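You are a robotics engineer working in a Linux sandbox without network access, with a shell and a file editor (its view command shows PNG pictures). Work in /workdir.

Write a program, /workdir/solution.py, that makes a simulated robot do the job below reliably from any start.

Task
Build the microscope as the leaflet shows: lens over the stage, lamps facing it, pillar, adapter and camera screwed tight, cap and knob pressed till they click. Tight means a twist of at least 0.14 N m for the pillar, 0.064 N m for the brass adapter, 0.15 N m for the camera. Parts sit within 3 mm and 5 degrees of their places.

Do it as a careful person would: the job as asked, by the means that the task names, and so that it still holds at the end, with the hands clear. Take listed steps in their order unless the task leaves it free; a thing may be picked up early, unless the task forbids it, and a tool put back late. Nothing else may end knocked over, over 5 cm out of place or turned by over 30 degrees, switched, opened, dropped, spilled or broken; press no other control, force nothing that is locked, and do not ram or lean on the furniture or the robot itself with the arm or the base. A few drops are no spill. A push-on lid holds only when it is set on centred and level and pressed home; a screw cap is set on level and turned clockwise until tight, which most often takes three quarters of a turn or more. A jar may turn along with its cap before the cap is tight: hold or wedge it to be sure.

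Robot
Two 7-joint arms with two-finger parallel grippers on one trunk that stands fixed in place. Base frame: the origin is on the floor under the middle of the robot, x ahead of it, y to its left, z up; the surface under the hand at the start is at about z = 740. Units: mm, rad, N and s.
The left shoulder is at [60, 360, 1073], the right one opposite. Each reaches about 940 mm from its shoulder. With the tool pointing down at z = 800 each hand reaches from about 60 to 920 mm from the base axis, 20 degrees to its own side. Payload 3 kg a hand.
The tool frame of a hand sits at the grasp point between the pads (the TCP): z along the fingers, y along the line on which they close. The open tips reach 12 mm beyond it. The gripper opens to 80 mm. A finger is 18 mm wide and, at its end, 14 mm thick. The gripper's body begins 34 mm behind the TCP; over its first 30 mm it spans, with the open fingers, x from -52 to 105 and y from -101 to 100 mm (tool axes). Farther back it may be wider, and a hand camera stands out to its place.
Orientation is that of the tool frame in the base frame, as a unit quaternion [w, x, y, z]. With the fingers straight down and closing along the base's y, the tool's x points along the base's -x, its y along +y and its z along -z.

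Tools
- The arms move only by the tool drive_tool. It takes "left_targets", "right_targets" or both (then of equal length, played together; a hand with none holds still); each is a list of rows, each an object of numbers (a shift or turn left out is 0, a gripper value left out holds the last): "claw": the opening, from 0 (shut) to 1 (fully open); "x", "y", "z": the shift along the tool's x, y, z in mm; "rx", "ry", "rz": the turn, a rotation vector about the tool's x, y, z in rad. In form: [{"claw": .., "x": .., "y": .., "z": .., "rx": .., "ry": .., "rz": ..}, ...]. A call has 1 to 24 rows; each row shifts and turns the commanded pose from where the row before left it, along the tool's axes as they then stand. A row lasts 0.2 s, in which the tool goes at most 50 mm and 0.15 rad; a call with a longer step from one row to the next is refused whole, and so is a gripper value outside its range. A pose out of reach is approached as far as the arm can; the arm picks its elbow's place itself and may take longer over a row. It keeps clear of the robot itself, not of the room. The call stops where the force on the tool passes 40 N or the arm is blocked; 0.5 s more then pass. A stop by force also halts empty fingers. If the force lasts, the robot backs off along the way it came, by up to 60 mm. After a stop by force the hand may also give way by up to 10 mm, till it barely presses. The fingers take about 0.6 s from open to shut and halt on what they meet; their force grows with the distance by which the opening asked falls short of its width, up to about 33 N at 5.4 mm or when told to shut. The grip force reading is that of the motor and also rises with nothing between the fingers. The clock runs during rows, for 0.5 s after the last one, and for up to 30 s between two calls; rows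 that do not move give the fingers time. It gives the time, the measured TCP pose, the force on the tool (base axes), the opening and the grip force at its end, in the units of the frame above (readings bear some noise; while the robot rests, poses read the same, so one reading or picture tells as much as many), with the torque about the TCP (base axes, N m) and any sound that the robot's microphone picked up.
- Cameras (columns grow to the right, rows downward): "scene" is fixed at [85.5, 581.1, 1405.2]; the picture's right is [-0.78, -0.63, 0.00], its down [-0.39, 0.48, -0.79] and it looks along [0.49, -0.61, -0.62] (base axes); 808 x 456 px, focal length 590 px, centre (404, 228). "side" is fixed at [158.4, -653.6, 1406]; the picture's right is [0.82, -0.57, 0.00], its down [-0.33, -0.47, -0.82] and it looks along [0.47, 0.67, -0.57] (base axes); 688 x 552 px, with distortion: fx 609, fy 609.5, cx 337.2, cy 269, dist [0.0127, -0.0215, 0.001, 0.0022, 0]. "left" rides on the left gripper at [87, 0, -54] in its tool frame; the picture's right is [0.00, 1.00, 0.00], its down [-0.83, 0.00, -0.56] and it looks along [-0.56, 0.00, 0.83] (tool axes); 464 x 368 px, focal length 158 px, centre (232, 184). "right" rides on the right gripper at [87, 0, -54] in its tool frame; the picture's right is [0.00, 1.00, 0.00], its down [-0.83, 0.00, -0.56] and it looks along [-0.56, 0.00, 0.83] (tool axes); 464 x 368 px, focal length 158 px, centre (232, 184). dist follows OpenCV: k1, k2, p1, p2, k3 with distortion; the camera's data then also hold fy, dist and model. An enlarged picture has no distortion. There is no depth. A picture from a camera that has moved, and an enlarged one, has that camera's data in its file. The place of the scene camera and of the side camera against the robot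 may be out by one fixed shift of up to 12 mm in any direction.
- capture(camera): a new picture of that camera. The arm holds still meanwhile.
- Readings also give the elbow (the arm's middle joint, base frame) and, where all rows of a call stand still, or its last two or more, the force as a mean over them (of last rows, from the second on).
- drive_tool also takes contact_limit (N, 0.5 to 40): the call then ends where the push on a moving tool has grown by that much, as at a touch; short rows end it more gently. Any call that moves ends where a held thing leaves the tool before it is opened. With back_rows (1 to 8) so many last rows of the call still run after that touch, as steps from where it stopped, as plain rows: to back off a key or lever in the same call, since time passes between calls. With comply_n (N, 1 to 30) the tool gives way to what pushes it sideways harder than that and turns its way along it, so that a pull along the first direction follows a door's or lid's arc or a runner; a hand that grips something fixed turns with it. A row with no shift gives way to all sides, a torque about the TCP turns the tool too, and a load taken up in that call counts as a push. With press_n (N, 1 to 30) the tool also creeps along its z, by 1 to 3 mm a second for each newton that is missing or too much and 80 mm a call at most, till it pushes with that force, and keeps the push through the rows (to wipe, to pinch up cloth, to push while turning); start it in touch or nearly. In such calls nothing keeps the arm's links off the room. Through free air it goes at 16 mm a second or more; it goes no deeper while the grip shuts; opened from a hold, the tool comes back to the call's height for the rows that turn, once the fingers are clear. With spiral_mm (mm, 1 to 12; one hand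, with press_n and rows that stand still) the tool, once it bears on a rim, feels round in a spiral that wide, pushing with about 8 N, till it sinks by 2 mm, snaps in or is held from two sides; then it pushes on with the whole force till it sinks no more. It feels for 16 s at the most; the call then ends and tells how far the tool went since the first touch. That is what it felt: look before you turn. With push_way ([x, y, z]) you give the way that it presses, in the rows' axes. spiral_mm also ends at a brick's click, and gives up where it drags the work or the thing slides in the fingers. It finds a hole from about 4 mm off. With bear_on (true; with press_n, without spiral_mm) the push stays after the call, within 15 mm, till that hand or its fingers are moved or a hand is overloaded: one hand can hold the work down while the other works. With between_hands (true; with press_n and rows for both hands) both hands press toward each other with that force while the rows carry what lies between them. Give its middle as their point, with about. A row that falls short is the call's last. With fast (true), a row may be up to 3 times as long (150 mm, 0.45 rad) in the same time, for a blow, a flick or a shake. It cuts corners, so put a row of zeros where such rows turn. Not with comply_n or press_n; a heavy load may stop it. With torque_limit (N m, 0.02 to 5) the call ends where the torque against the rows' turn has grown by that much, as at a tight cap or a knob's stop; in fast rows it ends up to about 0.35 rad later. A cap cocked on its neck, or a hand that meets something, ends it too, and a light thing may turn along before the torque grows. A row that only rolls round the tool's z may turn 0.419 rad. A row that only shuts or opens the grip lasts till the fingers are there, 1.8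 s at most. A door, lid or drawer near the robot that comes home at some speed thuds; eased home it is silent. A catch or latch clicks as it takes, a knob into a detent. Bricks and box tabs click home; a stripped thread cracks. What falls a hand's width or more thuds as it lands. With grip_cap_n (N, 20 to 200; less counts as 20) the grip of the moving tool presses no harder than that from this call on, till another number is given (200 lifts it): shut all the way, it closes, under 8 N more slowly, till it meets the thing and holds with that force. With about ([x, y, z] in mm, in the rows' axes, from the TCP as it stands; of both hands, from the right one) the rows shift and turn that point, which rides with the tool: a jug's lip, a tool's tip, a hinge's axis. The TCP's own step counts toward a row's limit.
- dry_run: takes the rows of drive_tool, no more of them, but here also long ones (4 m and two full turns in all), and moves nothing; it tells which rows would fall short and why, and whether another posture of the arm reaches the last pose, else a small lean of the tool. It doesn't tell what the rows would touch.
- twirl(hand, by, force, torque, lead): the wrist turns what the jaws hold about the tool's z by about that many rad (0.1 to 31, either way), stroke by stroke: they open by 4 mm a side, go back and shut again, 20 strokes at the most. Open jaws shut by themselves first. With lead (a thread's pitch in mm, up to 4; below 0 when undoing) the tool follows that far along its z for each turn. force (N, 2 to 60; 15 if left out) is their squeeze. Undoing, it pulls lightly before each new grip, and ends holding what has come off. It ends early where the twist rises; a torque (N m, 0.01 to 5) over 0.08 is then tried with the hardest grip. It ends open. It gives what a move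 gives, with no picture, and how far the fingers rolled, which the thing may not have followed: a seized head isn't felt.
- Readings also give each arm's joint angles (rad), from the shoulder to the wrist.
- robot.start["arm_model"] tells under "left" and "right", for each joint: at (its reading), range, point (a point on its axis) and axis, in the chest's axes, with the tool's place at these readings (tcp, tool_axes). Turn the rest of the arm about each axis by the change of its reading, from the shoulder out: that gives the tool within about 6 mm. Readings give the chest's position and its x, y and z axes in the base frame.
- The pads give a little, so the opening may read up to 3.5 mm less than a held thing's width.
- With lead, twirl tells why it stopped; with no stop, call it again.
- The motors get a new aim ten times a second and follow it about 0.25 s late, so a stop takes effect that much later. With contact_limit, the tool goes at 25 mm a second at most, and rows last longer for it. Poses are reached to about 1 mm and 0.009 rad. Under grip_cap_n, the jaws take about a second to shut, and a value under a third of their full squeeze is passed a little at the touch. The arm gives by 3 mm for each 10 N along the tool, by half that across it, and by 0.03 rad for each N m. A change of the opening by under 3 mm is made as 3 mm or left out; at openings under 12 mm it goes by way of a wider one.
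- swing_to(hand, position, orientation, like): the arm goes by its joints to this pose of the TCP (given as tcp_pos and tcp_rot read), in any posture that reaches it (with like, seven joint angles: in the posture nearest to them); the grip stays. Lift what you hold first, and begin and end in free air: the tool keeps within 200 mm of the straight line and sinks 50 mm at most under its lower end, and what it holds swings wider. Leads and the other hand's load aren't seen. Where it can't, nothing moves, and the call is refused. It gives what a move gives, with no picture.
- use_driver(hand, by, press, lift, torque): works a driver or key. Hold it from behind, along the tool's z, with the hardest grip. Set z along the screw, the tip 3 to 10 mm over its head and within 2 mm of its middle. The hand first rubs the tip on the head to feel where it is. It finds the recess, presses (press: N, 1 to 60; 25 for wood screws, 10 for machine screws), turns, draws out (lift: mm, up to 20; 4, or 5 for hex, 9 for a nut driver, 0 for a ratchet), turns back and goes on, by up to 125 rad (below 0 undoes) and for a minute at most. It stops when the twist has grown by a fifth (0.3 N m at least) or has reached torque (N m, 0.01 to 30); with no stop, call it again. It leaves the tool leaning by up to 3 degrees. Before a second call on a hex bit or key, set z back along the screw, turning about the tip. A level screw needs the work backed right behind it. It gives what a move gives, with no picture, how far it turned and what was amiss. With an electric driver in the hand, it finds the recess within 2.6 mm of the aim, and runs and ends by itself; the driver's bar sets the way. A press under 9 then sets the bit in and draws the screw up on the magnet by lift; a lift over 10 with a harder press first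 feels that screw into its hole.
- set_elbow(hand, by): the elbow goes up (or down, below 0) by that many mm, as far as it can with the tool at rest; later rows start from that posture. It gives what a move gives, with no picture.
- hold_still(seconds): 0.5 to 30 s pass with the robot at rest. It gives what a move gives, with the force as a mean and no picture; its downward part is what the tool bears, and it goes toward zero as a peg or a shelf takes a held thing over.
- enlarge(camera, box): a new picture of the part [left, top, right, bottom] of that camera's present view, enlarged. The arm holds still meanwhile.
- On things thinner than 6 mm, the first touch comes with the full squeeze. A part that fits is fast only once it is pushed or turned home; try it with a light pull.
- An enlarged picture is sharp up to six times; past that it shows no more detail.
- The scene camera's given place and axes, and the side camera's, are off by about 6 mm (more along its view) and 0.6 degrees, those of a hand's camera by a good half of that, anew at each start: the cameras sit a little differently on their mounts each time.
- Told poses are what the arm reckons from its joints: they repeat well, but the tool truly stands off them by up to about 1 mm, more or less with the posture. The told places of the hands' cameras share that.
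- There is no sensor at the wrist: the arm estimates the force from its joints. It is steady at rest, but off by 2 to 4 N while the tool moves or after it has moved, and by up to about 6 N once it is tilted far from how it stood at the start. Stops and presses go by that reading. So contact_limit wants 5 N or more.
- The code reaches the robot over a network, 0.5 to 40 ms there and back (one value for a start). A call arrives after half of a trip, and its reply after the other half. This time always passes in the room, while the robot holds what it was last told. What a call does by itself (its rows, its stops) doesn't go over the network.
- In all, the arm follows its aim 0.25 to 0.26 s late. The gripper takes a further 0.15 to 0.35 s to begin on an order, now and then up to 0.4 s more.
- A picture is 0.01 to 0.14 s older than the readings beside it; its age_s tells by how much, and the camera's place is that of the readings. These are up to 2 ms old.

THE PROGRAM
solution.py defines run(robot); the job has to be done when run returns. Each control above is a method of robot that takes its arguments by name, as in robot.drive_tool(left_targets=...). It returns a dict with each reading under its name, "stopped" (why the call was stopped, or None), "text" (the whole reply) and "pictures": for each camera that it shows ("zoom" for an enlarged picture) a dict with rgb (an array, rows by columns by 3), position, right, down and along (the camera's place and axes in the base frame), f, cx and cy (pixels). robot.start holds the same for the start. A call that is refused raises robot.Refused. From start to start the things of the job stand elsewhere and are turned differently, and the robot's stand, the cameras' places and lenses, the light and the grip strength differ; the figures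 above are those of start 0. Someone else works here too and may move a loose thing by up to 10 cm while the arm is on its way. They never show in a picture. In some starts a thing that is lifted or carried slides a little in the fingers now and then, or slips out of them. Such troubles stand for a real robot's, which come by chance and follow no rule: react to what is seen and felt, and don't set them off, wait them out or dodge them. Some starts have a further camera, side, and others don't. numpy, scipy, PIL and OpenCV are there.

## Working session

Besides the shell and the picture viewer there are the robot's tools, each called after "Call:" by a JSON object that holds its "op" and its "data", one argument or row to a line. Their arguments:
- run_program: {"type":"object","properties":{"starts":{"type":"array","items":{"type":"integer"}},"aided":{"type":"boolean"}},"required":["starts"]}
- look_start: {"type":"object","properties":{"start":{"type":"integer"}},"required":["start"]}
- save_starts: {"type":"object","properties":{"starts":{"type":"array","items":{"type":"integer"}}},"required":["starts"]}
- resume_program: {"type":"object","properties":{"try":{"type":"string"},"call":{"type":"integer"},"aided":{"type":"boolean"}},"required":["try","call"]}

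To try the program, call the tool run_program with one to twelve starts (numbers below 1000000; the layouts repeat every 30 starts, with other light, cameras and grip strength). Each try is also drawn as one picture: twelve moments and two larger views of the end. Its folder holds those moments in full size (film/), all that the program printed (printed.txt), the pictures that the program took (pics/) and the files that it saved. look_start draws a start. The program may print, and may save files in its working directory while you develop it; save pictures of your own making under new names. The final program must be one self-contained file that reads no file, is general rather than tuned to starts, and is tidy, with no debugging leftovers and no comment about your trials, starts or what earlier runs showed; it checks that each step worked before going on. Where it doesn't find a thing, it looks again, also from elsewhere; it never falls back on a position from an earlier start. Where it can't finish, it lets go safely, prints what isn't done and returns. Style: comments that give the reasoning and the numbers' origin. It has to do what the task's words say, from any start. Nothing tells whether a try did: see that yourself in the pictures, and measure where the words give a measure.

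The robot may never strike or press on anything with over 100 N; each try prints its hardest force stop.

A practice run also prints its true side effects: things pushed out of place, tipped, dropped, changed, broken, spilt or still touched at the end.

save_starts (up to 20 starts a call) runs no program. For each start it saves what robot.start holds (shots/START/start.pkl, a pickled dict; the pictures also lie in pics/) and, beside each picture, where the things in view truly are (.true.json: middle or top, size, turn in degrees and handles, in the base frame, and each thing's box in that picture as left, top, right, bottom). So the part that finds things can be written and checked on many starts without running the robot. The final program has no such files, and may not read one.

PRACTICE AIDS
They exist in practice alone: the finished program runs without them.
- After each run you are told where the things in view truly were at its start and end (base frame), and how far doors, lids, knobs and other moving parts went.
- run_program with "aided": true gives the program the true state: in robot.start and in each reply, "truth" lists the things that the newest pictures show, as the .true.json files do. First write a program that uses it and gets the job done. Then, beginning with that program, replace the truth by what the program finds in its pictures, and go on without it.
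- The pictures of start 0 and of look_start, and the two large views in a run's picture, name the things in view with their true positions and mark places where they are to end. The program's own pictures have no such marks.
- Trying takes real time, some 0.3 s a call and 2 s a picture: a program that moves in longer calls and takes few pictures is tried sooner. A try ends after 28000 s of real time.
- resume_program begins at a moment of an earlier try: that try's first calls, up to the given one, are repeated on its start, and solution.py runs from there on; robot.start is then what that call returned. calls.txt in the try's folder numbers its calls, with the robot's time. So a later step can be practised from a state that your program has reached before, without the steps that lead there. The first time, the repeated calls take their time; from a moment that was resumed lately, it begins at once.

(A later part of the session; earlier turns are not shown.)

```bash
cd /workdir && cat src/l_steps.py src/o_run.py
```

```text
# ----------------------------------------------------------------------------
# The leaflet's steps
# ----------------------------------------------------------------------------

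RIDERS = (FOCUS_ARM, *OPTICS)  # the focus arm swings freely about the pillar, and the optics with it
# Heights over the seat at which these may be left to slide home, where the hand can't go any lower.
SLIDES = {SLEEVE: (0, 10, 20, 30), LAMP: (0, 3, 6), FOCUS_ARM: (0, 49, 52, 55)}
# A part on a thread is turned with that push till the twist has grown by that much, and then on by the finish.
Thread = collections.namedtuple("Thread", "length turns push twist finish")


class Step:
    """A part and its seat in the frame of its mate. Entry is the height over the seat at which the two first meet;
    click is the force that presses the part home."""

    def __init__(self, part, mate, seat, entry, click=None, thread=None):
        self.part, self.mate, self.offset, self.entry, self.click, self.thread = part, mate, seat, entry, click, thread
        self.free = part.model.round or bool(thread)  # it may sit at any yaw
        # Under this height it can be let go: the focus arm with half its collar on, the others with little to fall.
        self.caught = entry - 25 if part.model is FOCUS_ARM else min(entry - 2, 30)
        self.fast = False  # it has clicked or come tight
        self.turned = 0.0  # how far it has been screwed on

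    @property
    def seat(self):
        return self.mate.pose @ self.offset

    def seat_near(self, at):
        """The seat, turned to the yaw of the given pose if that is free."""
        seat = self.seat
        return pose(seat[:3, 3], shortest_turn(at[:3, 2], seat[:3, 2]) @ at[:3, :3]) if self.free else seat

    def likely(self):
        """The poses in which the part may be found on its mate."""
        places = [(0, yaw) for yaw in ([0] if self.part.model.round else range(-45, 46, 9))]
        if self.part.model is FOCUS_ARM:  # it may stick anywhere on its way down
            places += itertools.product(range(8, 89, 8), (0, -8, 8))
        return [self.seat @ pose(height * Z, turn(Z * yaw * DEG)) for height, yaw in places]

    def places(self, grip):
        """Options for docks at the seat. On the focus arm the pads close across the arm, so that they centre it."""
        model, seat = self.part.model, self.seat
        yaws = range(0, 360, 15) if self.free else [0]
        if self.free and model in RIDERS:
            yaws = 90 - heading(grip.tool[:3, 1]) / DEG + np.array([0, 180])
        return [(seat @ pose(height * Z, turn(Z * yaw * DEG)), grip, 0.4 * i)
                for yaw in yaws for i, height in enumerate(SLIDES.get(model, [0])) if grip.builds]

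    def misfit(self):
        """How the part lies to its seat: off the axis, above it, and the angle. The focus arm's swing is left out."""
        model, seat = self.part.model, self.seat
        off = max((inverse(seat) @ twin for twin in twins(model, self.part.pose)), key=lambda t: t[2, 2])
        angle = angle_between(off[:3, 2], Z) if self.free or model is FOCUS_ARM else pose_gap(np.eye(4), off)[1]
        shift = apply(off, model.middle * Z) - model.middle * Z
        return math.hypot(shift[0], shift[1]), shift[2], angle

    def engaged(self):
        """Whether the part is on its mate, if perhaps not home."""
        aside, above, angle = self.misfit()
        return aside < 3 + self.part.model.radius * angle / 2 and -4 < above < self.caught and angle < 8 * DEG


def leaflet_steps(bench):
    """The leaflet's order. The seats follow from the parts' sizes, the threads' turns from their length and pitch.

    The lens turns in its ring unless it is pushed down, by 0.011 N m for each newton: 27 N hold it against
    0.3 N m, twice what the camera needs, and beyond that it slips, which spares the threads. So do the pads on the
    pillar, at about 0.4 N m. The finish makes up for the 10 degrees by which the arm overruns a stop (0.25 s at
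    0.7 rad/s) and then turns back; on the optics also for the 25 degrees over which their threads come tight."""
    foot, part = bench.foot, {p.name: p for p in bench.parts}
    lamps = sorted((p for p in bench.parts if p.model is LAMP), key=lambda p: 0 if p.pose is None else -p.middle[1])
    pillar, fine = part["pillar"], Thread(2, 3, 27, 0.18, 40 * DEG)
    return [Step(part["disc"], foot, pose(-4.7 * Z), 4.7),
            *[Step(lamp, foot, pose((0, side * SOCKET_Y, 1.5), turn(-side * 90 * DEG * Z)), 13.5)
              for lamp, side in zip(lamps, (1, -1))],
            Step(part["knob"], foot, pose((*SHAFT, 2)), 9, click=18),
            Step(pillar, foot, pose((PILLAR_X, 0, 4)), 11.6, thread=Thread(6, 4, 12, 0.3, 18 * DEG)),
            Step(part["sleeve"], pillar, np.eye(4), 178),
            Step(part["focus arm"], pillar, pose(70 * Z), 108),
            Step(part["cap"], pillar, pose(170 * Z), 8, click=20),
            Step(part["lens"], part["focus arm"], pose((-PILLAR_X, 0, RING_TOP - 55)), 55),
            Step(part["adapter"], part["lens"], pose(67 * Z), 6, thread=fine),
            Step(part["camera"], part["adapter"], pose(30 * Z), 6, thread=fine)]
# ----------------------------------------------------------------------------
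# The job
# ----------------------------------------------------------------------------

def swing_of(bench):
    """The angle about the pillar by which the focus arm's ring is off the stage."""
    ring = apply(inverse(bench.foot.pose) @ bench.focus_arm.pose, (-PILLAR_X, 0, RING_TOP))
    return math.atan2(-ring[1], PILLAR_X - ring[0])


def carry_riders(bench, motion):
    """Follow a motion of the focus arm with all that is built on it."""
    for rider in {*bench.fixed, bench.focus_arm}:
        if rider.model in RIDERS:
            rider.pose = motion @ rider.pose


def hang_focus_arm(bench, swing):
    """Follow the focus arm to its place at that swing. A measured tilt is too rough to turn a thread about, so it
    takes the one that the play of its collar gives it: 1.1 mm over the collar's height of 33.5 mm."""
    collar = bench.foot.pose @ pose((PILLAR_X, 0, 74), turn(Z * swing))
    carry_riders(bench, collar @ pose((0.55, 0, 0.6), turn(-Y * 1.1 / 33.5)) @ inverse(bench.focus_arm.pose))


def centre_lens(bench, hand):
    """Swing the focus arm over the stage by the part that is still in the fingers. The arm may lag by the lens's play
    in its ring, so the hand goes on by half of that."""
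    pivot, angle, play = bench.focus_arm.pose[:3, 3], swing_of(bench), 1.2 / PILLAR_X
    if abs(angle) > play / 2:
        wanted, farther = (pose(pivot, turn(-(angle + math.copysign(extra, angle)) * Z)) @ pose(-pivot)
                           for extra in (0, play / 2))
        carry_riders(bench, wanted)
        hand.move(farther @ hand.pose, step=2, linger=2)


def measure_swing(bench, hand):
    """Find how far the focus arm has swung. The lamps stop the lens at about ten degrees; only if the arm isn't
    within that is it sought all round, in wider pictures, and then measured again."""
    arm = bench.focus_arm
    for border, reach in ((18, 15), (90, 96), (18, 15)):
        views, foot_views = close_ups(hand, arm, border, also=bench.foot)
        bench.refit(bench.foot, foot_views)
        before = arm.pose
        guesses = [before @ pose(rotation=turn(Z * angle * DEG)) for angle in range(-reach, reach + 1, 3)]
        share = bench.best_fit(arm, guesses, views, (1.5, 1.5, 1, 0.015, 0.015, 0.02))
        swing, arm.pose = swing_of(bench), before
        if share > SURE:
            hang_focus_arm(bench, swing)
            if reach == 15:
                return
    raise Trouble("the focus arm is not on the pillar as it should be")


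def survey(bench, hand):
    """After trouble, the foot may have been shoved and the focus arm swung."""
    bench.refit(bench.foot, close_ups(hand, bench.foot, 40), shoves=(7, 15, 24, 34, 45))
    if bench.focus_arm in bench.fixed:
        measure_swing(bench, hand)


def fault(bench, step, attempt):
    """What is amiss with a step, if anything. The task allows 3 mm and 5 degrees. Each part that goes on the focus arm
    swings it a little, so it is centred closely only with the last, at first to half of what is allowed."""
    part, (aside, above, angle) = step.part, step.misfit()
    if aside > 2.5 or abs(above) > 2.5 or angle > 4.5 * DEG:
        return f"the {part.name} is not in its place"
    if (step.click or step.thread) and not step.fast:
        return f"the {part.name} is not fast"
    allowed = 5 if part.model is not CAMERA else 1.4 if attempt < 5 else 2.2
    if part.model in RIDERS and abs(swing_of(bench)) * PILLAR_X > allowed:
        return "the lens is not over the stage"
    return None


def inspect(bench, hand, step, attempt):
    """Look at the part on its mate from two sides."""
    part, model = step.part, step.part.model
    if model in RIDERS:
        measure_swing(bench, hand)
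    if pose_gap(part.pose, step.seat_near(part.pose))[0] > 6 and model is not FOCUS_ARM:  # it has slid or swung there
        part.pose = step.seat_near(part.pose)
    views, mate_views = close_ups(hand, part, also=step.mate)
    bench.refit(step.mate, mate_views)
    if bench.best_fit(part, [part.pose, step.seat_near(part.pose)], views,
                      np.repeat([2, min(0.05, 2 / model.radius)], 3)) < SURE:
        raise Trouble(f"the {part.name} does not show in its place")
    aside, above, angle = step.misfit()
    print(f"The {part.name} is {aside:.1f} mm aside, {above:.1f} mm above and {angle / DEG:.1f} degrees off its seat.")
    if amiss := fault(bench, step, attempt):
        raise Trouble(amiss)
    if model.round:  # its yaw doesn't show, and its tilt is known better from its seat
        part.pose = pose(part.middle, step.seat[:3, :3]) @ pose(-model.middle)
    elif model is FOCUS_ARM:
        hang_focus_arm(bench, swing_of(bench))


def fit_part(bench, step):
    """Put the part in, or go on with it where it is on its mate already. Gives the hand that did it."""
    part, again = step.part, step.engaged()
    if again:
        if step.thread:  # a thread holds it straight
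            part.pose = pose(part.middle, step.seat_near(part.pose)[:3, :3]) @ pose(-part.model.middle)
        hand = regrip(bench, step)
    else:
        step.fast, step.turned, hand = False, 0.0, fetch(bench, step)
        insert(bench, hand, step)
    try:
        if step.thread and not step.fast:
            screw(bench, hand, step)
        elif again and not step.fast and not lower(hand, step, step.seat_near(part.pose), 0):
            raise Trouble(f"the {part.name} does not go home")
        if part.model in RIDERS:
            with contextlib.suppress(Bump):  # the inspection will tell what has come of it
                centre_lens(bench, hand)
    finally:
        let_go(hand, release_seated)
    if part.model in SLIDES:
        part.pose = step.seat_near(part.pose)
    return hand


def build_in(bench, step, attempt):
    """Do a step and check it. One that was done before is only checked."""
    part, hand = step.part, nearer_hands(bench.rig, step.seat[:3, 3])[0]
    if part in bench.fixed:
        bench.fixed.remove(part)
    else:
        if attempt:
            survey(bench, hand)
        part.likely = step.likely()
        locate(bench, part)
        if fault(bench, step, attempt):
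            hand = fit_part(bench, step)
    inspect(bench, hand, step, attempt)
    part.margin = 1.0
    bench.fixed.append(part)
    for either in bench.rig.hands:
        either.mishaps.clear()


def tighten_again(bench, part):
    """Jolts from screwing the optics may ease the pillar's thread, so it gets one more stroke, of half the angle over
    which it seats. The cap would only spin, so the pillar is taken aslant, midway between focus arm and cap."""
    seated, stroke = part.pose, 12 * DEG
    aslant = [Grip(pose(138 * Z, tool_axes(0, -tilt * DEG)), 25) for tilt in (60, 68, 75)]
    options = [(seated @ pose(rotation=turn(Z * yaw * DEG)), grip, 0) for yaw in range(0, 360, 5) for grip in aslant]
    found = [dock for hand in nearer_hands(bench.rig, part.middle) for dock in docks(hand, part, options, lift=False)
             if find_dock(hand, part, dock.at @ pose(rotation=turn(-Z * stroke)), dock.grip, lift=False)]
    if not found:
        raise no_way(bench, part)
    # A way in from the side is preferred, as from above the hand's camera sees little but the cap.
    dock = max(found, key=lambda dock: math.dist(dock.empty[0][:2, 3], part.middle[:2]) > 25)
    dock.hand.other.park()
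    try:
        take(bench, part, dock)
        dock.hand.follow(arc(dock.hand, pose(part.middle, seated[:3, :3]), -stroke))
    finally:
        if dock.hand.held:
            let_go(dock.hand)
        part.pose = seated


def free_hands(bench, steps):
    """After trouble: leave a part that is on its mate there, and put any other down; at last just where it is."""
    for hand, step in itertools.product(bench.rig.hands, steps):
        if hand.held is step.part and step.mate in bench.fixed and step.engaged():
            let_go(hand, release_seated)
        for _ in range(3):
            if hand.held is step.part:
                with contextlib.suppress(Trouble):
                    lay_aside(bench, hand)
        if hand.held is step.part:
            hand.feel_down()
            let_go(hand)


def persist(bench, steps, work, tries=9):
    """Try the work, with empty hands, till it goes without trouble. Gives whether it did."""
    for attempt in range(tries):
        try:
            free_hands(bench, steps)
            work(attempt)
            return True
        except Trouble as trouble:
            print(f"Trouble: {trouble}.")
    return False


def build(bench, steps):
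    """All steps in their order, up to the first that can't be done. The focus arm follows the pillar's last stroke,
    and the lamps only stand in their sockets, where a swinging lens may hit them; so these get a second look."""
    lamps, pillar, camera = ([step for step in steps if step.part.model is model] for model in (LAMP, PILLAR, CAMERA))
    for step in steps:
        if step in pillar:
            persist(bench, steps, lambda _: clear_behind_foot(bench))
        if not persist(bench, steps, functools.partial(build_in, bench, step)):
            return
    if not persist(bench, steps, lambda _: tighten_again(bench, pillar[0].part), tries=3):
        print("Not done: the pillar was screwed tight, but it could not be tried once more at the end.")
    for step in camera + lamps + camera:
        persist(bench, steps, functools.partial(build_in, bench, step))


def run(robot):
    bench = Bench(Rig(robot))
    if not persist(bench, [], functools.partial(explore, bench)):
        print("Not done: the kit was not found, and nothing was built.")
        return
    steps = leaflet_steps(bench)
    build(bench, steps)
    persist(bench, steps, lambda _: [hand.park() for hand in bench.rig.hands])
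    left = [step.part.name for step in steps if step.part not in bench.fixed]
    print(f"Not done: {', '.join(left)}." if left else "The microscope is built.")
```

```bash
cd /workdir && cat src/d_vision.py src/g_look.py; cat /tmp/sheet.py; ls runs/066_start402/pics/*.png | wc -l
```

```text
# ----------------------------------------------------------------------------
# Pictures
# ----------------------------------------------------------------------------

# The materials as Gaussians in log(red / green), log(blue / green) and log(brightness against the white foot):
# colour, mean, spread. Glossy black and bare metal mirror the blue board, and the board has deep shadows.
MATERIALS = [
    (BOARD, (-0.56, 0.40, -0.38), (0.05, 0.035, 0.22)), (MAT, (-0.48, -0.16, -0.65), (0.06, 0.045, 0.3)),
    (BOARD, (-0.53, 0.40, -0.95), (0.08, 0.055, 0.3)),
    (BLACK, (-0.04, 0.06, -1.50), (0.06, 0.06, 0.33)), (BLACK, (-0.20, 0.15, -1.70), (0.12, 0.12, 0.28)),
    (LIGHT, (-0.01, 0.02, -0.25), (0.045, 0.05, 0.3)), (LIGHT, (-0.20, 0.16, -0.35), (0.11, 0.1, 0.22)),
    (BLUE, (-0.70, 0.73, -0.55), (0.22, 0.11, 0.35)), (BLUE, (-0.42, 0.55, -0.45), (0.08, 0.08, 0.3)),
    (RED, (1.05, -0.05, -0.40), (0.25, 0.12, 0.45)), (RED, (0.60, 0.12, -0.90), (0.25, 0.13, 0.4)),
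    (GOLD, (0.12, -1.08, -0.60), (0.2, 0.25, 0.6))]


def camera_pose(picture):
    axes = np.column_stack([picture["right"], picture["down"], picture["along"]])
    return pose(picture["position"], Rotation.from_matrix(axes).as_matrix())


class View:
    """A hand camera's picture, with the arms as they stood when it was taken."""

    def __init__(self, picture, hand):
        self.hand, self.told, self.rgb = hand, camera_pose(picture), picture["rgb"]
        self.f, self.centre = picture["f"], np.array([picture["cx"], picture["cy"]]) - 0.5
        self.size = np.array(self.rgb.shape[1::-1])
        self.arms = hand.body() + hand.other.body()
        self.smooth = cv2.GaussianBlur(self.rgb.astype(np.float32), (0, 0), 0.9)
        self.layers = {}

    @property
    def pose(self):
        return self.told @ self.hand.mount

    @property
    def eye(self):
        return self.pose[:3, 3]

    def project(self, points):
        """Pixels and depths."""
        local = apply(inverse(self.pose), points)
        depth = np.maximum(local[..., 2:], 1.0)
        return self.centre + self.f * local[..., :2] / depth, depth[..., 0]

    def inside(self, pixels, border=0):
        return ((pixels > border) & (pixels < self.size - 1 - border)).all(-1)

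    def takes_in(self, thing):
        return self.inside(self.project(apply(thing.pose, thing.model.shell))[0]).all()

    def chances(self):
        """For every second pixel, the chance of each colour. The board and the mat serve as grey cards."""
        logs = np.log(self.smooth[::2, ::2] + 3.5)
        hues = np.dstack([logs[..., 0] - logs[..., 1], logs[..., 2] - logs[..., 1], logs.max(2)])
        cards = [hues - np.float32(mean) for _, mean, _ in MATERIALS[:2]]
        cards = np.vstack([card[np.hypot(card[..., 0], card[..., 1]) < 0.15] for card in cards])
        if len(cards) > 0.05 * hues[..., 0].size:
            self.hand.cast = np.median(cards, axis=0)
        likelihoods = np.zeros((MIXED, *hues.shape[:2]), np.float32)
        for colour, mean, spread in MATERIALS:
            offs = (hues - np.float32(self.hand.cast + mean)) / np.float32(spread)
            likelihoods[colour] += np.exp(-0.5 * np.einsum("ijk,ijk->ij", offs, offs)) / np.prod(spread)
        chances = likelihoods / (likelihoods.sum(0) + 1.0)  # 1 stands for all the colours that are none of these
        chances[[BLACK, LIGHT]] += 0.15 * chances[[LIGHT, BLACK]]  # glare makes black light, and shade white dark
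        return chances

    def _layer(self, thing):
        """The thing's distance and colour along the ray of every fourth pixel; kept while it stays in place."""
        if thing not in self.layers or not np.array_equal(self.layers[thing][0], thing.pose):
            grid = np.dstack(np.meshgrid(*[np.arange(0, n, 4) for n in self.size]))
            back = inverse(thing.pose)
            rays = unit(np.dstack([(grid - self.centre) / self.f, np.ones(grid.shape[:2])]))
            rays, eye = rays @ (back @ self.pose)[:3, :3].T, apply(back, self.eye)
            near = np.linalg.norm(np.cross(rays, thing.model.middle - eye), axis=2) < thing.model.radius
            entries = thing.model.entries(eye + HOUSING * rays[near], 2000 * rays[near])
            distance, colour = np.full(near.shape, np.inf, np.float32), np.full(near.shape, MIXED)
            distance[near] = HOUSING + 2000 * entries.min(0)
            colour[near] = np.array([solid.colour for solid in thing.model.solids])[entries.argmin(0)]
            self.layers[thing] = thing.pose.copy(), distance, colour
        return self.layers[thing][1:]

    def gains(self, scenery):
        """For every second pixel: how much better each colour explains it than the scenery does (a log ratio),
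        and how far the scenery is. Where an arm is in the way, that distance is 0."""
        def grown(mask, by):
            mask = cv2.resize(mask.astype(np.uint8), self.chances.shape[:0:-1], interpolation=cv2.INTER_NEAREST)
            return cv2.dilate(mask, np.ones((by, by), np.uint8))

        arms = np.min([self._layer(thing)[0] for thing in self.arms], axis=0)
        distance, explained = np.full(arms.shape, np.inf, np.float32), 0.25
        if scenery:
            distances, colours = map(np.array, zip(*map(self._layer, scenery)))
            distance, colours = distances.min(0), np.take_along_axis(colours, distances.argmin(0)[None], 0)[0]
            rivals = [*self.chances, np.maximum(self.chances[LIGHT], 0.2)]
            explained = np.max([grown(colours == colour, 3) * rival for colour, rival in enumerate(rivals)], axis=0)
        distance = cv2.resize(distance, self.chances.shape[:0:-1], interpolation=cv2.INTER_NEAREST)
        distance[grown(arms < 140, 7) > 0] = 0  # the own fingers, blurred and only roughly modelled
        distance[grown(np.isfinite(arms) & (arms >= 140), 1) > 0] = 0
        return np.log((self.chances + 0.05) / (explained + 0.05)).astype(np.float32), distance

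    def edges_near(self, thing, scenery, reach):
        """For the thing's edges in sight, the picture's edges within reach (mm) of them.

        Gives the points; for each the direction in which a shift shows, the gap in mm
        along it, and how clear the edge is (0 to 1); and which points are outline.
        """
        step = max(1.5, thing.model.radius / 25)
        points, tangents, shows, outline = thing.model.edges(apply(inverse(thing.pose), self.eye), step)
        points, tangents = apply(thing.pose, points), tangents @ thing.pose[:3, :3].T
        pixels, depth = self.project(points)
        # Seen end on, a long edge shrinks to a few pixels, and would count as met wherever it touches another one.
        shows &= self.inside(pixels, 4) & (np.abs((tangents * unit(points - self.eye)).sum(1)) < math.cos(12 * DEG))
        shows[shows] = ~hidden(points[shows], self.eye, [t for t in scenery + self.arms if t is not thing])
        points, pixels, scale = points[shows], pixels[shows], self.f / depth[shows]
        if not len(points):
            return points, points, scale, scale, outline[shows]
        along = unit(self.project(points + 0.1 * tangents[shows])[0] - pixels)
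        across = along[:, ::-1] * [-1, 1]
        half = int(np.clip(math.ceil(reach * np.median(scale)), 2, 40))
        offsets = np.arange(-half - 2, half + 3)
        grid = (pixels[:, None, None] + np.arange(-2, 3)[:, None, None] * along[:, None, None]
                + offsets[:, None] * across[:, None, None]).astype(np.float32).reshape(len(points), -1, 2)
        profile = cv2.remap(self.smooth, grid, None, cv2.INTER_LINEAR, borderMode=cv2.BORDER_REPLICATE)
        profile = profile.reshape(len(points), 5, -1, 3).mean(1)
        slope = np.linalg.norm(profile[:, 2:] - profile[:, :-2], axis=2) / 2
        before, here, after = slope[:, :-2], slope[:, 1:-1], slope[:, 2:]
        # Grain grows with the brightness, so an edge is judged against that.
        level = here / (1.2 + 0.02 * profile[:, 2:-2].mean(2))
        merit = (here >= before) * (here >= after) * np.sqrt(np.minimum(level, 6))
        merit *= np.exp(-(offsets[2:-2] / half) ** 2)
        pick = np.arange(len(points)), merit.argmax(1)
        a, b, c = before[pick], here[pick], after[pick]
        found = pick[1] - half + np.clip(0.5 * (a - c) / np.minimum(a - 2 * b + c, -1e-6), -0.5, 0.5)
        clarity = np.clip((level[pick] - 0.6) / 1.4, 0, 1) * (merit[pick] > 0)
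        ways = np.column_stack([across, -(across * (pixels - self.centre)).sum(1) / self.f]) @ self.pose[:3, :3].T
        return points, ways, found / scale, clarity, outline[shows]


POSTURE_ERROR = 0.5   # by how much an arm's told pose differs from posture to posture
EDGE_ERROR = 0.14     # of a thing's place in one picture; its samples are not independent
FINE = (1.8, 1.2, 0.9, 0.7)  # how far edges are sought in the last rounds of a fit


def likely_changes(spread):
    return np.diag(spread) if np.ndim(spread) == 1 else spread


def fit_edges(thing, views, scenery, spread=(3, 3, 3, 0.15, 0.15, 0.15), reaches=(2.5, *FINE), calibrate=False):
    """Move the thing till its edges meet those in the views (Gauss-Newton with robust weights).

    The spread (three shifts, three turns) tells how far it is likely to be off; as a matrix, its columns are the
    likely changes. Each view may be shifted by its arm's error. With calibrate, the mounts of the cameras are found
    as well. Gives the share of the edges that were met, and their number in a view.
    """
    hands = sorted({view.hand for view in views}, key=lambda hand: hand.side) if calibrate else []
    changes = likely_changes(spread)
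    sigmas = np.r_[np.ones(6), [POSTURE_ERROR] * 3 * len(views), np.repeat((4, 0.01) * len(hands), 3)]
    state, first = np.zeros(len(sigmas)), thing.pose
    mounts = [hand.mount for hand in hands]
    for reach in reaches:
        rows, gaps, clarities = [], [], []
        for i, view in enumerate(views):
            shift, told = slice(6 + 3 * i, 9 + 3 * i), view.told
            view.told = shifted(told, state[shift])
            points, ways, gap, clarity, _ = view.edges_near(thing, scenery, reach)
            row = np.zeros((len(points), len(state)))
            row[:, :6], row[:, shift] = np.hstack([ways, np.cross(points - thing.middle, ways)]) @ changes, -ways
            if calibrate:
                column = len(state) - 6 * (len(hands) - hands.index(view.hand))
                levers = np.cross(points - view.eye, ways)
                row[:, column:column + 6] = -np.hstack([ways @ view.pose[:3, :3], levers @ view.pose[:3, :3]])
            view.told = told
            rows.append(row)
            gaps.append(gap)
            clarities.append(clarity)
        weights = np.concatenate([clarity / max(len(clarity), 60) for clarity in clarities]) / EDGE_ERROR ** 2
        rows, gaps = np.vstack(rows), np.concatenate(gaps)
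        step = np.zeros(len(state))
        for width in (1.0, 0.6, 0.45, 0.45):
            trust = weights / (1 + ((rows @ step - gaps) / (width * reach)) ** 2) ** 2
            step = np.linalg.solve(rows.T @ (rows * trust[:, None]) + np.diag(sigmas ** -2.0),
                                   rows.T @ (trust * gaps) - state / sigmas ** 2)
        state += step
        thing.pose = thing.model.changed(first, changes @ state[:6])
        for hand, mount, change in zip(hands, mounts, state[6 + 3 * len(views):].reshape(-1, 6)):
            hand.mount = mount @ pose(change[:3], turn(change[3:]))
    met = np.concatenate(clarities) * np.exp(-((rows @ step - gaps) / (0.8 * reaches[-1])) ** 2)
    # A thing that has all but left the pictures proves nothing by the few edges that remain.
    return float(met.sum() / max(len(met), 15 + 30 * len(views))), len(met) / len(views)


class Evidence:
    """What a set of views says about where a thing may be, given the rest of the scenery."""

    def __init__(self, views, scenery):
        self.maps = {view: view.gains(scenery) for view in views}

    def _sample(self, view, points):
        """The points' pixels in the view's maps, whether they are in sight, and the ways to the eye."""
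        pixels, depth = view.project(points)
        seen = view.inside(pixels, 1) & (depth > 1)
        column, row = np.moveaxis(np.where(seen[..., None], pixels / 2 + 0.5, 0).astype(int), -1, 0)
        rays = view.eye - points
        length = np.sqrt(np.einsum("...i,...i", rays, rays))
        return row, column, seen & (self.maps[view][1][row, column] > length - 12), rays / length[..., None]

    def at_points(self, points):
        """Each colour's mean gain over the views that see a point."""
        total, count = np.zeros((MIXED, *points.shape[:-1]), np.float32), np.full(points.shape[:-1], 0.7, np.float32)
        for view, (gains, _) in self.maps.items():
            row, column, seen, _ = self._sample(view, points)
            total += gains[:, row, column] * seen
            count += seen
        return total / count

    def judge(self, model, near):
        """A function that gives poses near the given one their merit: the mean gain over the model's outline
        and over the views that show it, scaled so that a full match on a plain ground is about 1."""
        points, normals, areas, colours = model.samples
        shares = {view: self._sample(view, apply(near, points))[2].mean() for view in self.maps}
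        views = {view: areas * ~model.hides(points + 0.5 * normals, apply(inverse(near), view.eye))
                 for view, share in shares.items() if share > 0.4 * max(shares.values())}
        # The mean outline is a quarter of the surface, and the greatest gain is 3.
        full = 0.75 * areas.sum() * (0.3 + len(views))

        def merit(poses):
            rotations, total = poses[:, :3, :3].transpose(0, 2, 1), np.zeros(len(poses))
            placed, facing = points @ rotations + poses[:, None, :3, 3], normals @ rotations
            for view, open_areas in views.items():
                row, column, seen, rays = self._sample(view, placed)
                gains = self.maps[view][0][colours, row, column]
                shown = open_areas * seen * np.maximum(np.einsum("...i,...i", facing, rays), 0)
                total += (shown * np.minimum(gains, 1.6 * gains)).sum(1)  # a wrong colour tells more than a right one
            return total / full

        return merit

    def merit(self, model, at):
        return float(self.judge(model, at)(at[None])[0])


def climb(score, start, middle, spread, random, rounds=6, crowd=90):
    """The best pose near the start and its score (cross-entropy method). Spread: three shifts and three turns."""
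    pivot = apply(start, middle)
    mean, spread, best = np.zeros(6), np.array(spread, float), (-math.inf, start)
    for _ in range(rounds):
        changes = mean + spread * np.vstack([np.zeros(6), random.normal(size=(crowd, 6))])
        poses = np.tile(np.eye(4), (len(changes), 1, 1))
        poses[:, :3, :3] = Rotation.from_rotvec(changes[:, 3:]).as_matrix() @ start[:3, :3]
        poses[:, :3, 3] = pivot + changes[:, :3] - poses[:, :3, :3] @ middle
        scores = score(poses)
        elite = np.argsort(-scores)[:crowd // 8]
        mean, spread = changes[elite].mean(0), 0.3 * spread + 0.7 * changes[elite].std(0)
        best = max(best, (scores[elite[0]], poses[elite[0]]), key=lambda entry: entry[0])
    return best


def sweep(evidence, model, attitudes, box, floor, step, count):
    """Try the model in each attitude all over a box (low and high x, y), resting on the floor, a function
    of points. Gives the poses that do best, no two alike."""
    points, _, areas, colours = model.samples
    border = math.ceil(model.radius / step) + 1
    xs, ys = (np.arange(low - border * step, high + (border + 1) * step, step) for low, high in zip(*box))
    ground = np.dstack(np.meshgrid(xs, ys, indexing="ij"))
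    ground = np.dstack([ground, floor(ground)])
    lifts = [np.append(a[:2] @ -model.middle, -(model.shell @ a[2]).min()) for a in attitudes]
    cells = [np.round((points @ a.T + lift) / step).astype(int) for a, lift in zip(attitudes, lifts)]
    levels = np.arange(max(cell[:, 2].max() for cell in cells) + 1) * step
    volume = evidence.at_points((ground + levels[:, None, None, None] * Z).astype(np.float32))
    nx, ny = len(xs) - 2 * border, len(ys) - 2 * border
    scores = np.zeros((len(attitudes), nx, ny), np.float32)
    for layer, cell in zip(scores, cells):
        for (i, j, k), area, colour in zip(cell + [border, border, 0], areas.tolist(), colours):
            layer += area * volume[colour, k, i:i + nx, j:j + ny]
    found = []
    for _ in range(count):
        a, i, j = np.unravel_index(scores.argmax(), scores.shape)
        found.append(pose(ground[i + border, j + border] + lifts[a], attitudes[a]))
        alike = [model.twist(attitudes[a], other) < 0.6 for other in attitudes]
        around = np.s_[max(i - border, 0):i + border, max(j - border, 0):j + border]
        scores[(alike, *around)] = -np.inf
        scores[(slice(None), *around)] *= 0.94  # so that other places get their turn, too
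    return found
# ----------------------------------------------------------------------------
# Looking. Only the hand cameras are used: they get close, and what is measured
# with a hand's own camera shares that arm's errors, which then cancel.
# ----------------------------------------------------------------------------

LOOK_DISTANCES = (165, 210, 270, 340, 420)
SHARPEST_ZOOM = 6


def snap(hand, points, border):
    """A picture from where the hand stands, enlarged to the points and a border (mm) around them."""
    wide = hand.wide
    local = apply(inverse(hand.pose @ hand.lens @ hand.mount), points)
    depth = np.maximum(local[:, 2:], 20.0)
    pixels, pad = wide["f"] * local[:, :2] / depth + [wide["cx"], wide["cy"]], wide["f"] * border / depth
    size = np.array(wide["rgb"].shape[1::-1], float)
    low, high = np.clip((pixels - pad).min(0), 0, size), np.clip((pixels + pad).max(0), 0, size)
    span = size * max(((high - low) / size).max(), 1 / SHARPEST_ZOOM)
    corner = np.clip((low + high - span) / 2, 0, size - span)
    reply = hand.rig.call("enlarge", camera=hand.side, box=[round(v) for v in np.r_[corner, corner + span]])
    return View(reply["pictures"]["zoom"], hand)


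def aimed(hand, target, yaw, tilt, distance):
    """The tool pose from which the camera looks straight at the target."""
    axes = tool_axes(yaw, tilt)
    return pose(target - axes @ apply(hand.lens, Z * distance), axes)


def take_stand(hand, tools, costs, subject=None):
    """Go to the cheapest of the poses that is in free air and in reach, counting what it hides of the subject.
    Gives whether there was one."""
    things = hand.obstacles()
    order = np.argsort(costs)
    best = (math.inf, None, None)
    for batch in np.array_split(order, math.ceil(len(order) / 12)):
        if costs[batch[0]] > best[0]:
            break
        batch = batch[hand.room(tools[batch], things, load=hand.load) >= FREE_AIR + 3]
        for i, postures in zip(batch, hand.arm.solve(tools[batch])):
            for posture in postures[:1]:
                cost = costs[i] + hand.arm.strain(posture) + 0.15 * np.abs(posture - hand.posture).max()
                if subject:
                    cost += 4 * hidden_share(subject, apply(tools[i], EYE), things)
                if cost < best[0] and hand.arm_room([posture], things)[0] > 15:
                    best = (cost, tools[i], posture)
    if best[1] is None:
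        return False
    hand.travel(*best[1:])
    hand.rig.rest()
    return True


def hidden_share(subject, eye, things):
    points, normals, areas, _ = subject.model.samples
    points, normals = apply(subject.pose, points), normals @ subject.pose[:3, :3].T
    weights = areas * np.maximum((normals * unit(eye - points)).sum(1), 0)
    return weights @ hidden(points, eye, [thing for thing in things if thing is not subject]) / weights.sum()


def look_from(hand, target, yaw, tilt, distance):
    """Stand for a look at a point, as near as can be to the given direction and distance."""
    options = np.array(list(itertools.product((0, -0.2, 0.2, -0.4, 0.4, -0.7, 0.7), (0, -0.15, 0.15, -0.3),
                                              (0, 30, 60, 100, 150))))
    tools = np.array([aimed(hand, target, *(option + [yaw, tilt, distance])) for option in options])
    return take_stand(hand, tools, np.abs(options) @ [4, 8, 0.015])


def close_up(hand, thing, earlier=(), border=18.0):
    """A near picture of a thing, from another side than the earlier views."""
    middle = thing.middle
    options = np.array(list(itertools.product(np.arange(-180, 180, 15) * DEG, (0, 0.3, -0.25), LOOK_DISTANCES)))
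    options = options[options[:, 2] > 1.9 * thing.model.radius]
    tools = np.array([aimed(hand, middle, *option) for option in options])
    costs = options[:, 2] / 120 + 0.8 * np.abs(options[:, 1] - 0.1)
    for view in earlier:
        costs += 2.5 * np.maximum(np.cos(options[:, 0] - heading(middle - view.pose[:3, 3])), 0)
    if not take_stand(hand, tools, costs, thing):
        raise Trouble(f"the {hand.side} hand has no place to look at the {thing.name} from")
    return snap(hand, apply(thing.pose, thing.model.shell), border)
import sys,glob,os
from PIL import Image, ImageDraw
d,a,b=sys.argv[1],int(sys.argv[2]),int(sys.argv[3])
fs=sorted(glob.glob(f'runs/{d}/pics/*.png'),key=lambda f:int(os.path.basename(f).split('_')[0]))
fs=[f for f in fs if a<=int(os.path.basename(f).split('_')[0])<=b]
W,H,C=200,160,8
im=Image.new('RGB',(W*C,H*((len(fs)+C-1)//C)),'white')
dr=ImageDraw.Draw(im)
for i,f in enumerate(fs):
    p=Image.open(f).convert('RGB');p.thumbnail((W,H))
    im.paste(p,(i%C*W,i//C*H));dr.text((i%C*W+2,i//C*H+2),os.path.basename(f)[:-4],fill='red')
im.save('/tmp/sheet.png');print(len(fs))
348
```

```bash
cd /workdir && cat src/h_bench.py src/i_scout.py
```

```text
# ----------------------------------------------------------------------------
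# Finding things on the bench
# ----------------------------------------------------------------------------

TABLE_HEIGHT = 740.0  # roughly, from the task; the foot's measured pose takes over once it is found
PART_AREA = ((-185, -390), (285, 400))  # where parts can lie, in the foot's frame
LEAFLET_AREA = ((180, -170), (360, 170))
SURE = 0.5  # share of its edges that a thing has to meet: glare and shade hide up to a third, chance meets as many
FAINT = 0.2  # merit under which a part counts as not seen
KIT = [("camera", CAMERA), ("cap", CAP), ("adapter", ADAPTER), ("focus arm", FOCUS_ARM), ("pillar", PILLAR),
       ("disc", DISC), ("lens", LENS), ("sleeve", SLEEVE), ("lamp", LAMP), ("lamp", LAMP), ("knob", KNOB)]


@functools.lru_cache(maxsize=None)
def resting_attitudes(model):
    """On each of its six sides or leaning, as over the board's edge; every 20 degrees."""
    found, leaning = [], [X - 2 * Z, 2 * X - Z] if model.round or len(model.alike) > 1 else []
    for down, yaw in itertools.product([-Z, Z, X, -X, Y, -Y] + leaning, range(0, 360, 20)):
        attitude = turn(Z * yaw * DEG) @ shortest_turn(down, -Z)
        if all(model.twist(attitude, other) > 0.15 for other in found):
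            found.append(attitude)
    return found


def square(middle, reach):
    return middle[:2] + reach * np.array([[-1, -1], [1, 1]])


class Bench:
    """The foot with all that is fixed around it, the leaflet, and the parts."""

    def __init__(self, rig):
        self.rig = rig
        self.foot, self.board, self.table = Thing("foot", FOOT), Thing("board", WORK_BOARD), Thing("table", TABLE)
        self.leaflet = Thing("leaflet", LEAFLET, margin=2.0)
        self.parts = [Thing(name, model) for name, model in KIT]
        self.focus_arm = next(part for part in self.parts if part.model is FOCUS_ARM)
        self.fixed = [self.foot, self.board, self.table, self.leaflet]  # and the parts, once they are built in
        self.unseen = Thing("unseen room", None)
        rig.things += self.fixed + self.parts + [self.unseen]

    def scenery(self, but=()):
        return [thing for thing in self.rig.known(but) if thing in self.fixed + self.parts]

    def loose(self, but=()):
        return self.scenery(but=[*self.fixed, *but])

    def refit(self, thing, views, shoves=(7, 15)):
        """Measure a thing that is in place anew, as each posture sees it a little off. Only the foot can have been
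        shoved, by about those distances, and it takes along all that is built on it."""
        before = thing.pose
        spread = {FOOT: (2, 2, 0.6, 5e-4, 5e-4, 0.007), PILLAR: (1, 1, 0.6, 0.002, 0.002, 1e-4)}.get(
            thing.model, (2, 2, 0.8, 0.002, 0.002, 0.03))
        share, _ = fit_edges(thing, views, self.scenery(), spread, (3, 2, *FINE))
        if thing is not self.foot:
            if share < 0.8 * SURE or not thing.model.alike_poses(thing.pose, before, 4):
                thing.pose = before
            return
        if share < SURE + 0.1:
            guesses = [thing.pose] + [before @ pose(way * reach, turn(Z * yaw * (0.05 + reach / 250)))
                                      for reach in shoves for way in circle(max(8, reach // 2)) for yaw in (0, -1, 1)]
            if self.best_fit(thing, guesses, views, (*spread[:5], 0.03)) < SURE:
                thing.pose = before
        for part in self.built():
            part.pose = thing.pose @ inverse(before) @ part.pose

    def built(self):
        return [part for part in self.parts if part in self.fixed]

    def behind_foot(self, point):
        """Whether a point lies between the pillar's place and the leaflet, where the hand won't fit later."""
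        x, y, _ = apply(inverse(self.board.pose), point)
        return x > PILLAR_X + 10 and abs(y) < 140

    def area(self, box):
        """A box in the board's frame as one in the base frame."""
        corners = apply(self.board.pose, [(x, y, 0) for x, _ in box for _, y in box])
        return np.array([corners.min(0), corners.max(0)])[:, :2]

    def floor(self, points):
        """The height of the table, the board, the pedestal or the foot under each point. Nothing rests on the
        leaflet, whose pictures of the parts would be taken for them, so there the floor is far down."""
        points = points[..., :2] @ np.eye(2, 3) + self.board.pose[2, 3] * Z
        local = apply(inverse(self.board.pose), points)
        height = np.full(local.shape[:-1], TABLE_TOP)
        for solid, top in zip(WORK_BOARD.solids[:2] + FOOT.solids[:1], (BOARD_TOP, BOARD_TOP + 8, 0)):
            local[..., 2] = top - 1
            height[solid.distance(apply(solid.back, local)) < 0] = top
        local = apply(inverse(self.leaflet.pose), points)
        height[(local[..., 0] > -3) & (np.abs(local[..., 1]) < LEAFLET.high[1] + 10)] = -TABLE_HEIGHT
        return height + self.board.pose[2, 3]

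    def find_level(self, model, views, box, height, yaws, step):
        """Where a large thing may stand level at a known height, the best pose first."""
        evidence = Evidence(views, [])
        guesses = sweep(evidence, model, [turn(Z * yaw) for yaw in yaws], box,
                        lambda points: np.full(points.shape[:-1], height), step, 6)
        found = [climb(evidence.judge(model, guess), guess, model.middle, (step, step, 0, 0, 0, 0.05), self.rig.random)
                 for guess in guesses]
        return [at for _, at in sorted(found, key=lambda entry: -entry[0])]

    def find_leaflet(self, views):
        """The leaflet only matters as an obstacle."""
        height, yaws = self.board.pose[2, 3] + TABLE_TOP - 1, np.arange(-24, 25, 3) * DEG
        guesses = self.find_level(LEAFLET_ON_MAT, views, self.area(LEAFLET_AREA), height, yaws, 8)
        if self.best_fit(self.leaflet, guesses, views, (10, 10, 0.3, 0.0005, 0.0005, 0.04), scale=2.2) < SURE:
            raise Trouble("the leaflet was not found")

    def best_fit(self, thing, guesses, views, spread, scale=1.0, merit=lambda at: 0.0):
        """Fit the thing by its edges from each guess and keep the best; gives the share of its edges that met.
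        As edges hold on to whatever lies nearest, the best fits are shaken and fitted again."""
        model, others = thing.model, self.scenery(but=[thing])
        for reaches, keep, shakes in (((5, 3, 1.8), 5, 3), ((4, 2.5, 1.5), 2, 5), ((4, 2.5, 1.5), 3, 0), (FINE, 1, 0)):
            fits = []
            for thing.pose in guesses:
                fits.append((*fit_edges(thing, views, others, spread, scale * np.array(reaches)), thing.pose))
            usual = np.median([count for _, count, _ in fits]) + 1
            # An edge that is met speaks for a pose as much as one that is missed speaks against it.
            fits.sort(key=lambda fit: (0.5 - fit[0]) * fit[1] / usual - merit(fit[2]))
            best = []
            for _, _, at in fits:
                if len(best) < keep and not any(model.alike_poses(at, other) for other in best):
                    best.append(at)
            guesses = best + [model.changed(at, 0.8 * likely_changes(spread) @ self.rig.random.normal(size=6))
                              for at in best * shakes]
        thing.pose = guesses[0]
        return fits[0][0]

    def candidates(self, part, views, box, count):
        """Where the part may lie within a box, by its colours: (merit, pose), the best first."""
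        model, evidence, found = part.model, Evidence(views, self.scenery(but=[part])), []

        def merit(poses):
            points = model.samples[0][::2] @ poses[:, :3, :3].transpose(0, 2, 1) + poses[:, None, :3, 3]
            gap = (points[..., 2] - self.floor(points)).min(1)
            return judge(poses) - 0.015 * np.maximum(gap - 2, 0) - 0.03 * np.maximum(-gap - 1, 0)

        step, swivel = float(np.clip(model.radius / 7, 4, 8)), min(0.25, 9 / model.radius)
        for guess in sweep(evidence, model, resting_attitudes(model), box, self.floor, step, count):
            judge = evidence.judge(model, guess)
            found.append(climb(merit, guess, model.middle, [4] * 3 + [swivel] * 3, self.rig.random))
        return sorted(found, key=lambda entry: -entry[0])

    def assign(self, parts, views, box):
        """Find the parts in views from afar. A small part's shape fits into a larger one's outline, so whichever
        explains the most goes first, and those that wanted the same place look again."""
        def best(part):
            others, fits = self.scenery(but=[part]), []
            evidence, guesses = Evidence(views, others), [at for _, at in self.candidates(part, views, box, 8)]
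            if part.model is PILLAR:  # standing, it mirrors the board and has no colour to be found by
                guesses.append(self.board.pose @ pose(PILLAR_PEG))
            for part.pose in guesses + part.likely:
                showing = [view for view in views if view.inside(view.project(part.middle)[0])] or views[:1]
                share, _ = fit_edges(part, showing, others, (4, 4, 3, 0.15, 0.15, 0.15), (5, 3, 2, 1.5))
                clash = any(overlap(part, other) > 5 for other in [self.leaflet] + self.loose(but=[part]))
                fits.append((evidence.merit(part.model, part.pose) + share - 0.5 - clash, part.pose))
            part.pose = None
            return max(fits, key=lambda fit: fit[0])

        for part in parts:
            part.pose = None
        waiting = {part: best(part) for part in parts}
        while waiting:
            part = max(waiting, key=lambda p: waiting[p][0] * p.model.radius)
            merit, at = waiting.pop(part)
            if merit > FAINT:
                part.pose, part.margin, part.astray = at, 3.0, False
                for other, (_, wanted) in waiting.items():
                    if part.distance(apply(wanted, other.model.shell), 5).min() < 2:
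                        waiting[other] = best(other)

    def pinpoint(self, part, views):
        """Find the part within 25 mm of where it is believed to be. Gives the share of its edges that met.

        Colours hardly tell which way up a stubby part is, so every attitude that they allow is tried."""
        model, evidence = part.model, Evidence(views, self.scenery(but=[part]))
        found = self.candidates(part, views, square(part.middle, 25), 6)
        guesses = [model.changed(at, np.r_[0, 0, 0, flip * at[:3, 0]])
                   for at in [part.pose] + [at for _, at in found[:3]] for flip in (0, math.pi)]
        top, middle = found[0][0], apply(found[0][1], model.middle)
        tumbled = [pose(middle - a @ model.middle, a) for a in resting_attitudes(model)]
        guesses += [at for at in part.likely if pose_gap(at, part.pose)[0] < 60]
        guesses += [at for at in tumbled if evidence.merit(model, at) > top - (0.5 if at[2, 2] > 0.99 else 0.3)]
        share = self.best_fit(part, guesses, views, np.repeat([4, min(0.25, 7 / model.radius)], 3),
                              merit=lambda at: 0.5 * evidence.merit(model, at) + 0.04 * at[2, 2])
        if model is PILLAR:
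            self.tell_ends(part, views)
        return share

    def tell_ends(self, pillar, views):
        """The pillar's long sides outweigh its ends in a fit, so the ends alone decide which way round it is. Spigot
        and bore have some 20 edge samples in a view; a lead of 4 keeps the present pose if they are out of sight."""
        others, fits = self.scenery(but=[pillar]), []
        for pillar.pose, score in ((pillar.pose, 4), (pillar.pose @ pose(170 * Z, turn(X * math.pi)), 0)):
            fit_edges(pillar, views, others, np.repeat([1, 0.01], 3), FINE)
            for view in views:
                points, _, gaps, clarity, _ = view.edges_near(pillar, others, 1.5)
                heights = apply(inverse(pillar.pose), points)[:, 2]
                score += (clarity * np.exp(-gaps ** 2) - 0.5)[(heights < 2) | (heights > 168)].sum()
            fits.append((score, pillar.pose))
        pillar.pose = max(fits, key=lambda fit: fit[0])[1]
# ----------------------------------------------------------------------------
# Where to look
# ----------------------------------------------------------------------------

WORKSPACE = ((400, -250), (800, 300))  # where a foot could stand for both arms to work on it
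# Room that may hold something before it has been looked at: parts as high as the pillar, and the leaflet behind them.
UNSEEN_TABLE = Model([Box((250, 700), (-1000, 1000), (600, 935), MAT),
                      Box((700, 1200), (-1000, 1000), (600, 1015), MAT)])
UNSEEN_BENCH = Model([Box((-200, 215), (-1000, 1000), (-100, 165), MAT),
                      Box((0, 100), (-330, 330), (0, 300), MAT, frame=pose((185, 0, TABLE_TOP), turn(Y * 27 * DEG)))])


def explore(bench, attempt):
    """Find the foot, the cameras' mounts, the leaflet and the parts. Each attempt looks from elsewhere."""
    rig, foot = bench.rig, bench.foot
    for thing in bench.fixed:
        thing.pose = None
    bench.unseen.model, bench.unseen.pose = UNSEEN_TABLE, np.eye(4)
    views = []
    for hand in rig.hands:
        hand.other.park()
        look_from(hand, np.array([580, hand.sign * (60 + 90 * (attempt % 3)), TABLE_HEIGHT]), -0.5 * hand.sign, 0, 520)
        views.append(View(rig.call("capture", camera=hand.side)["pictures"][hand.side], hand))
    at = bench.find_level(FOOT_ON_BOARD, views, WORKSPACE, TABLE_HEIGHT, np.arange(-30, 31, 6) * DEG, 14)[0]
    foot.pose = bench.board.pose = bench.table.pose = bench.unseen.pose = at
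    bench.unseen.model = UNSEEN_BENCH

    # The foot seen from all round is the gauge for the cameras, which sit up to 8 mm off their told places.
    gauge, views = [], []
    for hand in rig.hands[::-1]:
        hand.other.park()
        for yaw, tilt, distance in ((40, 0, 340), (0, 25, 400), (0, -30, 320), (-45, 10, 340), (-95, 0, 340)):
            if not look_from(hand, foot.middle, hand.sign * (yaw + 7 * attempt) * DEG, tilt * DEG, distance):
                continue
            gauge.append(snap(hand, apply(at, FOOT.shell), 25))
            if tilt > 20:  # this one also sees the leaflet
                corners = [(x, y, z) for x, z in ((200, TABLE_TOP), (380, 240)) for y in (-310, 310)]
                views.append(snap(hand, apply(at, corners), 0))
        views += scan(bench, hand)
    share, _ = fit_edges(foot, gauge, [], (10, 10, 10, 0.01, 0.01, 0.1), (20, 14, 10, 7, 5, 3, 2, 1.5, 1.2, 1), True)
    if share < SURE:
        raise Trouble("the foot was not found")
    bench.board.pose = bench.table.pose = foot.pose
    bench.find_leaflet(views)
    bench.assign(bench.parts, views, bench.area(PART_AREA))
    bench.unseen.pose = None


def scan(bench, hand):
    """Views of the hand's half of the bench: four cells, each from two sides."""
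    middles = (-70, 90), (-70, 270), (145, 270), (145, 90)
    cells = [apply(bench.board.pose, (x, hand.sign * y, -10)) for x, y in middles]
    return look_over(hand, [(cell, -45) for cell in cells] + [(cell, 25) for cell in cells[::-1]], 105)


def look_over(hand, sights, reach):
    """Steep views of squares of the bench, given as (middle, yaw). The yaw is varied a little, so that no two
    searches see the same."""
    return [snap(hand, middle + reach * np.array([X + Y, X - Y, Y - X, -X - Y]), 0) for middle, yaw in sights
            if look_from(hand, middle, hand.sign * (yaw + hand.rig.random.uniform(-8, 8)) * DEG, -8 * DEG, 340)]


def nearer_hands(rig, point):
    return sorted(rig.hands, key=lambda hand: -hand.sign * point[1])


def search_bench(bench, but=None):
    """Look for all the loose parts, all over the bench."""
    views = []
    for hand in bench.rig.hands:
        hand.other.park()
        views += scan(bench, hand)
    bench.assign([part for part in bench.parts if part not in [*bench.fixed, but]], views, bench.area(PART_AREA))


def search_around(bench, part):
    """Look for a part within 150 mm of where it was last."""
    middle, hand = np.append(part.middle[:2], bench.floor(part.middle)), nearer_hands(bench.rig, part.middle)[0]
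    hand.other.park()
    if views := look_over(hand, [(middle, yaw) for yaw in (-70, 0, 60)], 150):
        bench.assign([part], views, square(middle, 150))


def close_ups(hand, thing, border=18.0, also=None):
    """Near pictures from two sides. Pictures of a second thing from the same places share their errors."""
    hand.other.park()
    views, others = [], []
    for _ in range(2):
        views.append(close_up(hand, thing, views, border))
        if also:
            others.append(snap(hand, apply(also.pose, also.model.shell), 15))
    return (views, others) if also else views


def locate(bench, part):
    """Measure a part's pose from near by. Where it isn't, search for it, farther each time."""
    def measure():
        for _ in range(3):  # again if it is far from where the pictures were aimed, or partly outside them
            middle, views = part.middle, close_ups(nearer_hands(bench.rig, part.middle)[0], part)
            if bench.pinpoint(part, views) <= SURE:
                return False
            if math.dist(part.middle, middle) < 15 and all(view.takes_in(part) for view in views):
                break
        return True

    for searches in range(4):
        if part.pose is not None and not part.astray:
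            believed = part.pose
            if measure():
                part.margin = 1.0
                for other in bench.loose(but=[part]):  # what was seen from afar in the same place was a mistake
                    other.astray = overlap(part, other) > 5
                return
            part.pose, part.astray = believed, True
        if searches == 0 and part.pose is not None:
            search_around(bench, part)
        elif searches < 3:
            search_bench(bench)
    raise Trouble(f"the {part.name} was not found")
```

```bash
cd /workdir && python3 /tmp/sheet.py 066_start402 760 1090; ls runs/066_start402/pics/*.png | sed 's/.*\///; s/_.*//' | sort -n | tail -130 | tr '\n' ' '
```

```text
123
982 983 986 987 991 992 995 996 999 1000 1003 1004 1007 1010 1013 1014 1017 1018 1021 1022 1025 1026 1029 1030 1033 1034 1039 1042 1045 1046 1049 1050 1053 1054 1057 1058 1061 1062 1065 1066 1070 1073 1077 1078 1081 1082 1085 1086 1089 1090 1093 1094 1097 1098 1102 1105 1108 1109 1112 1113 1116 1117 1120 1121 1124 1125 1128 1129 1134 1137 1140 1141 1144 1145 1148 1149 1152 1153 1156 1157 1160 1161 1165 1168 1171 1172 1175 1176 1180 1183 1186 1187 1190 1191 1194 1195 1198 1199 1202 1203 1206 1207 1211 1214 1217 1218 1221 1222 1225 1226 1229 1230 1233 1234 1238 1239 1243 1246 1249 1250 1253 1254 1257 1258 1261 1262 1265 1266 1269 1270 
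```

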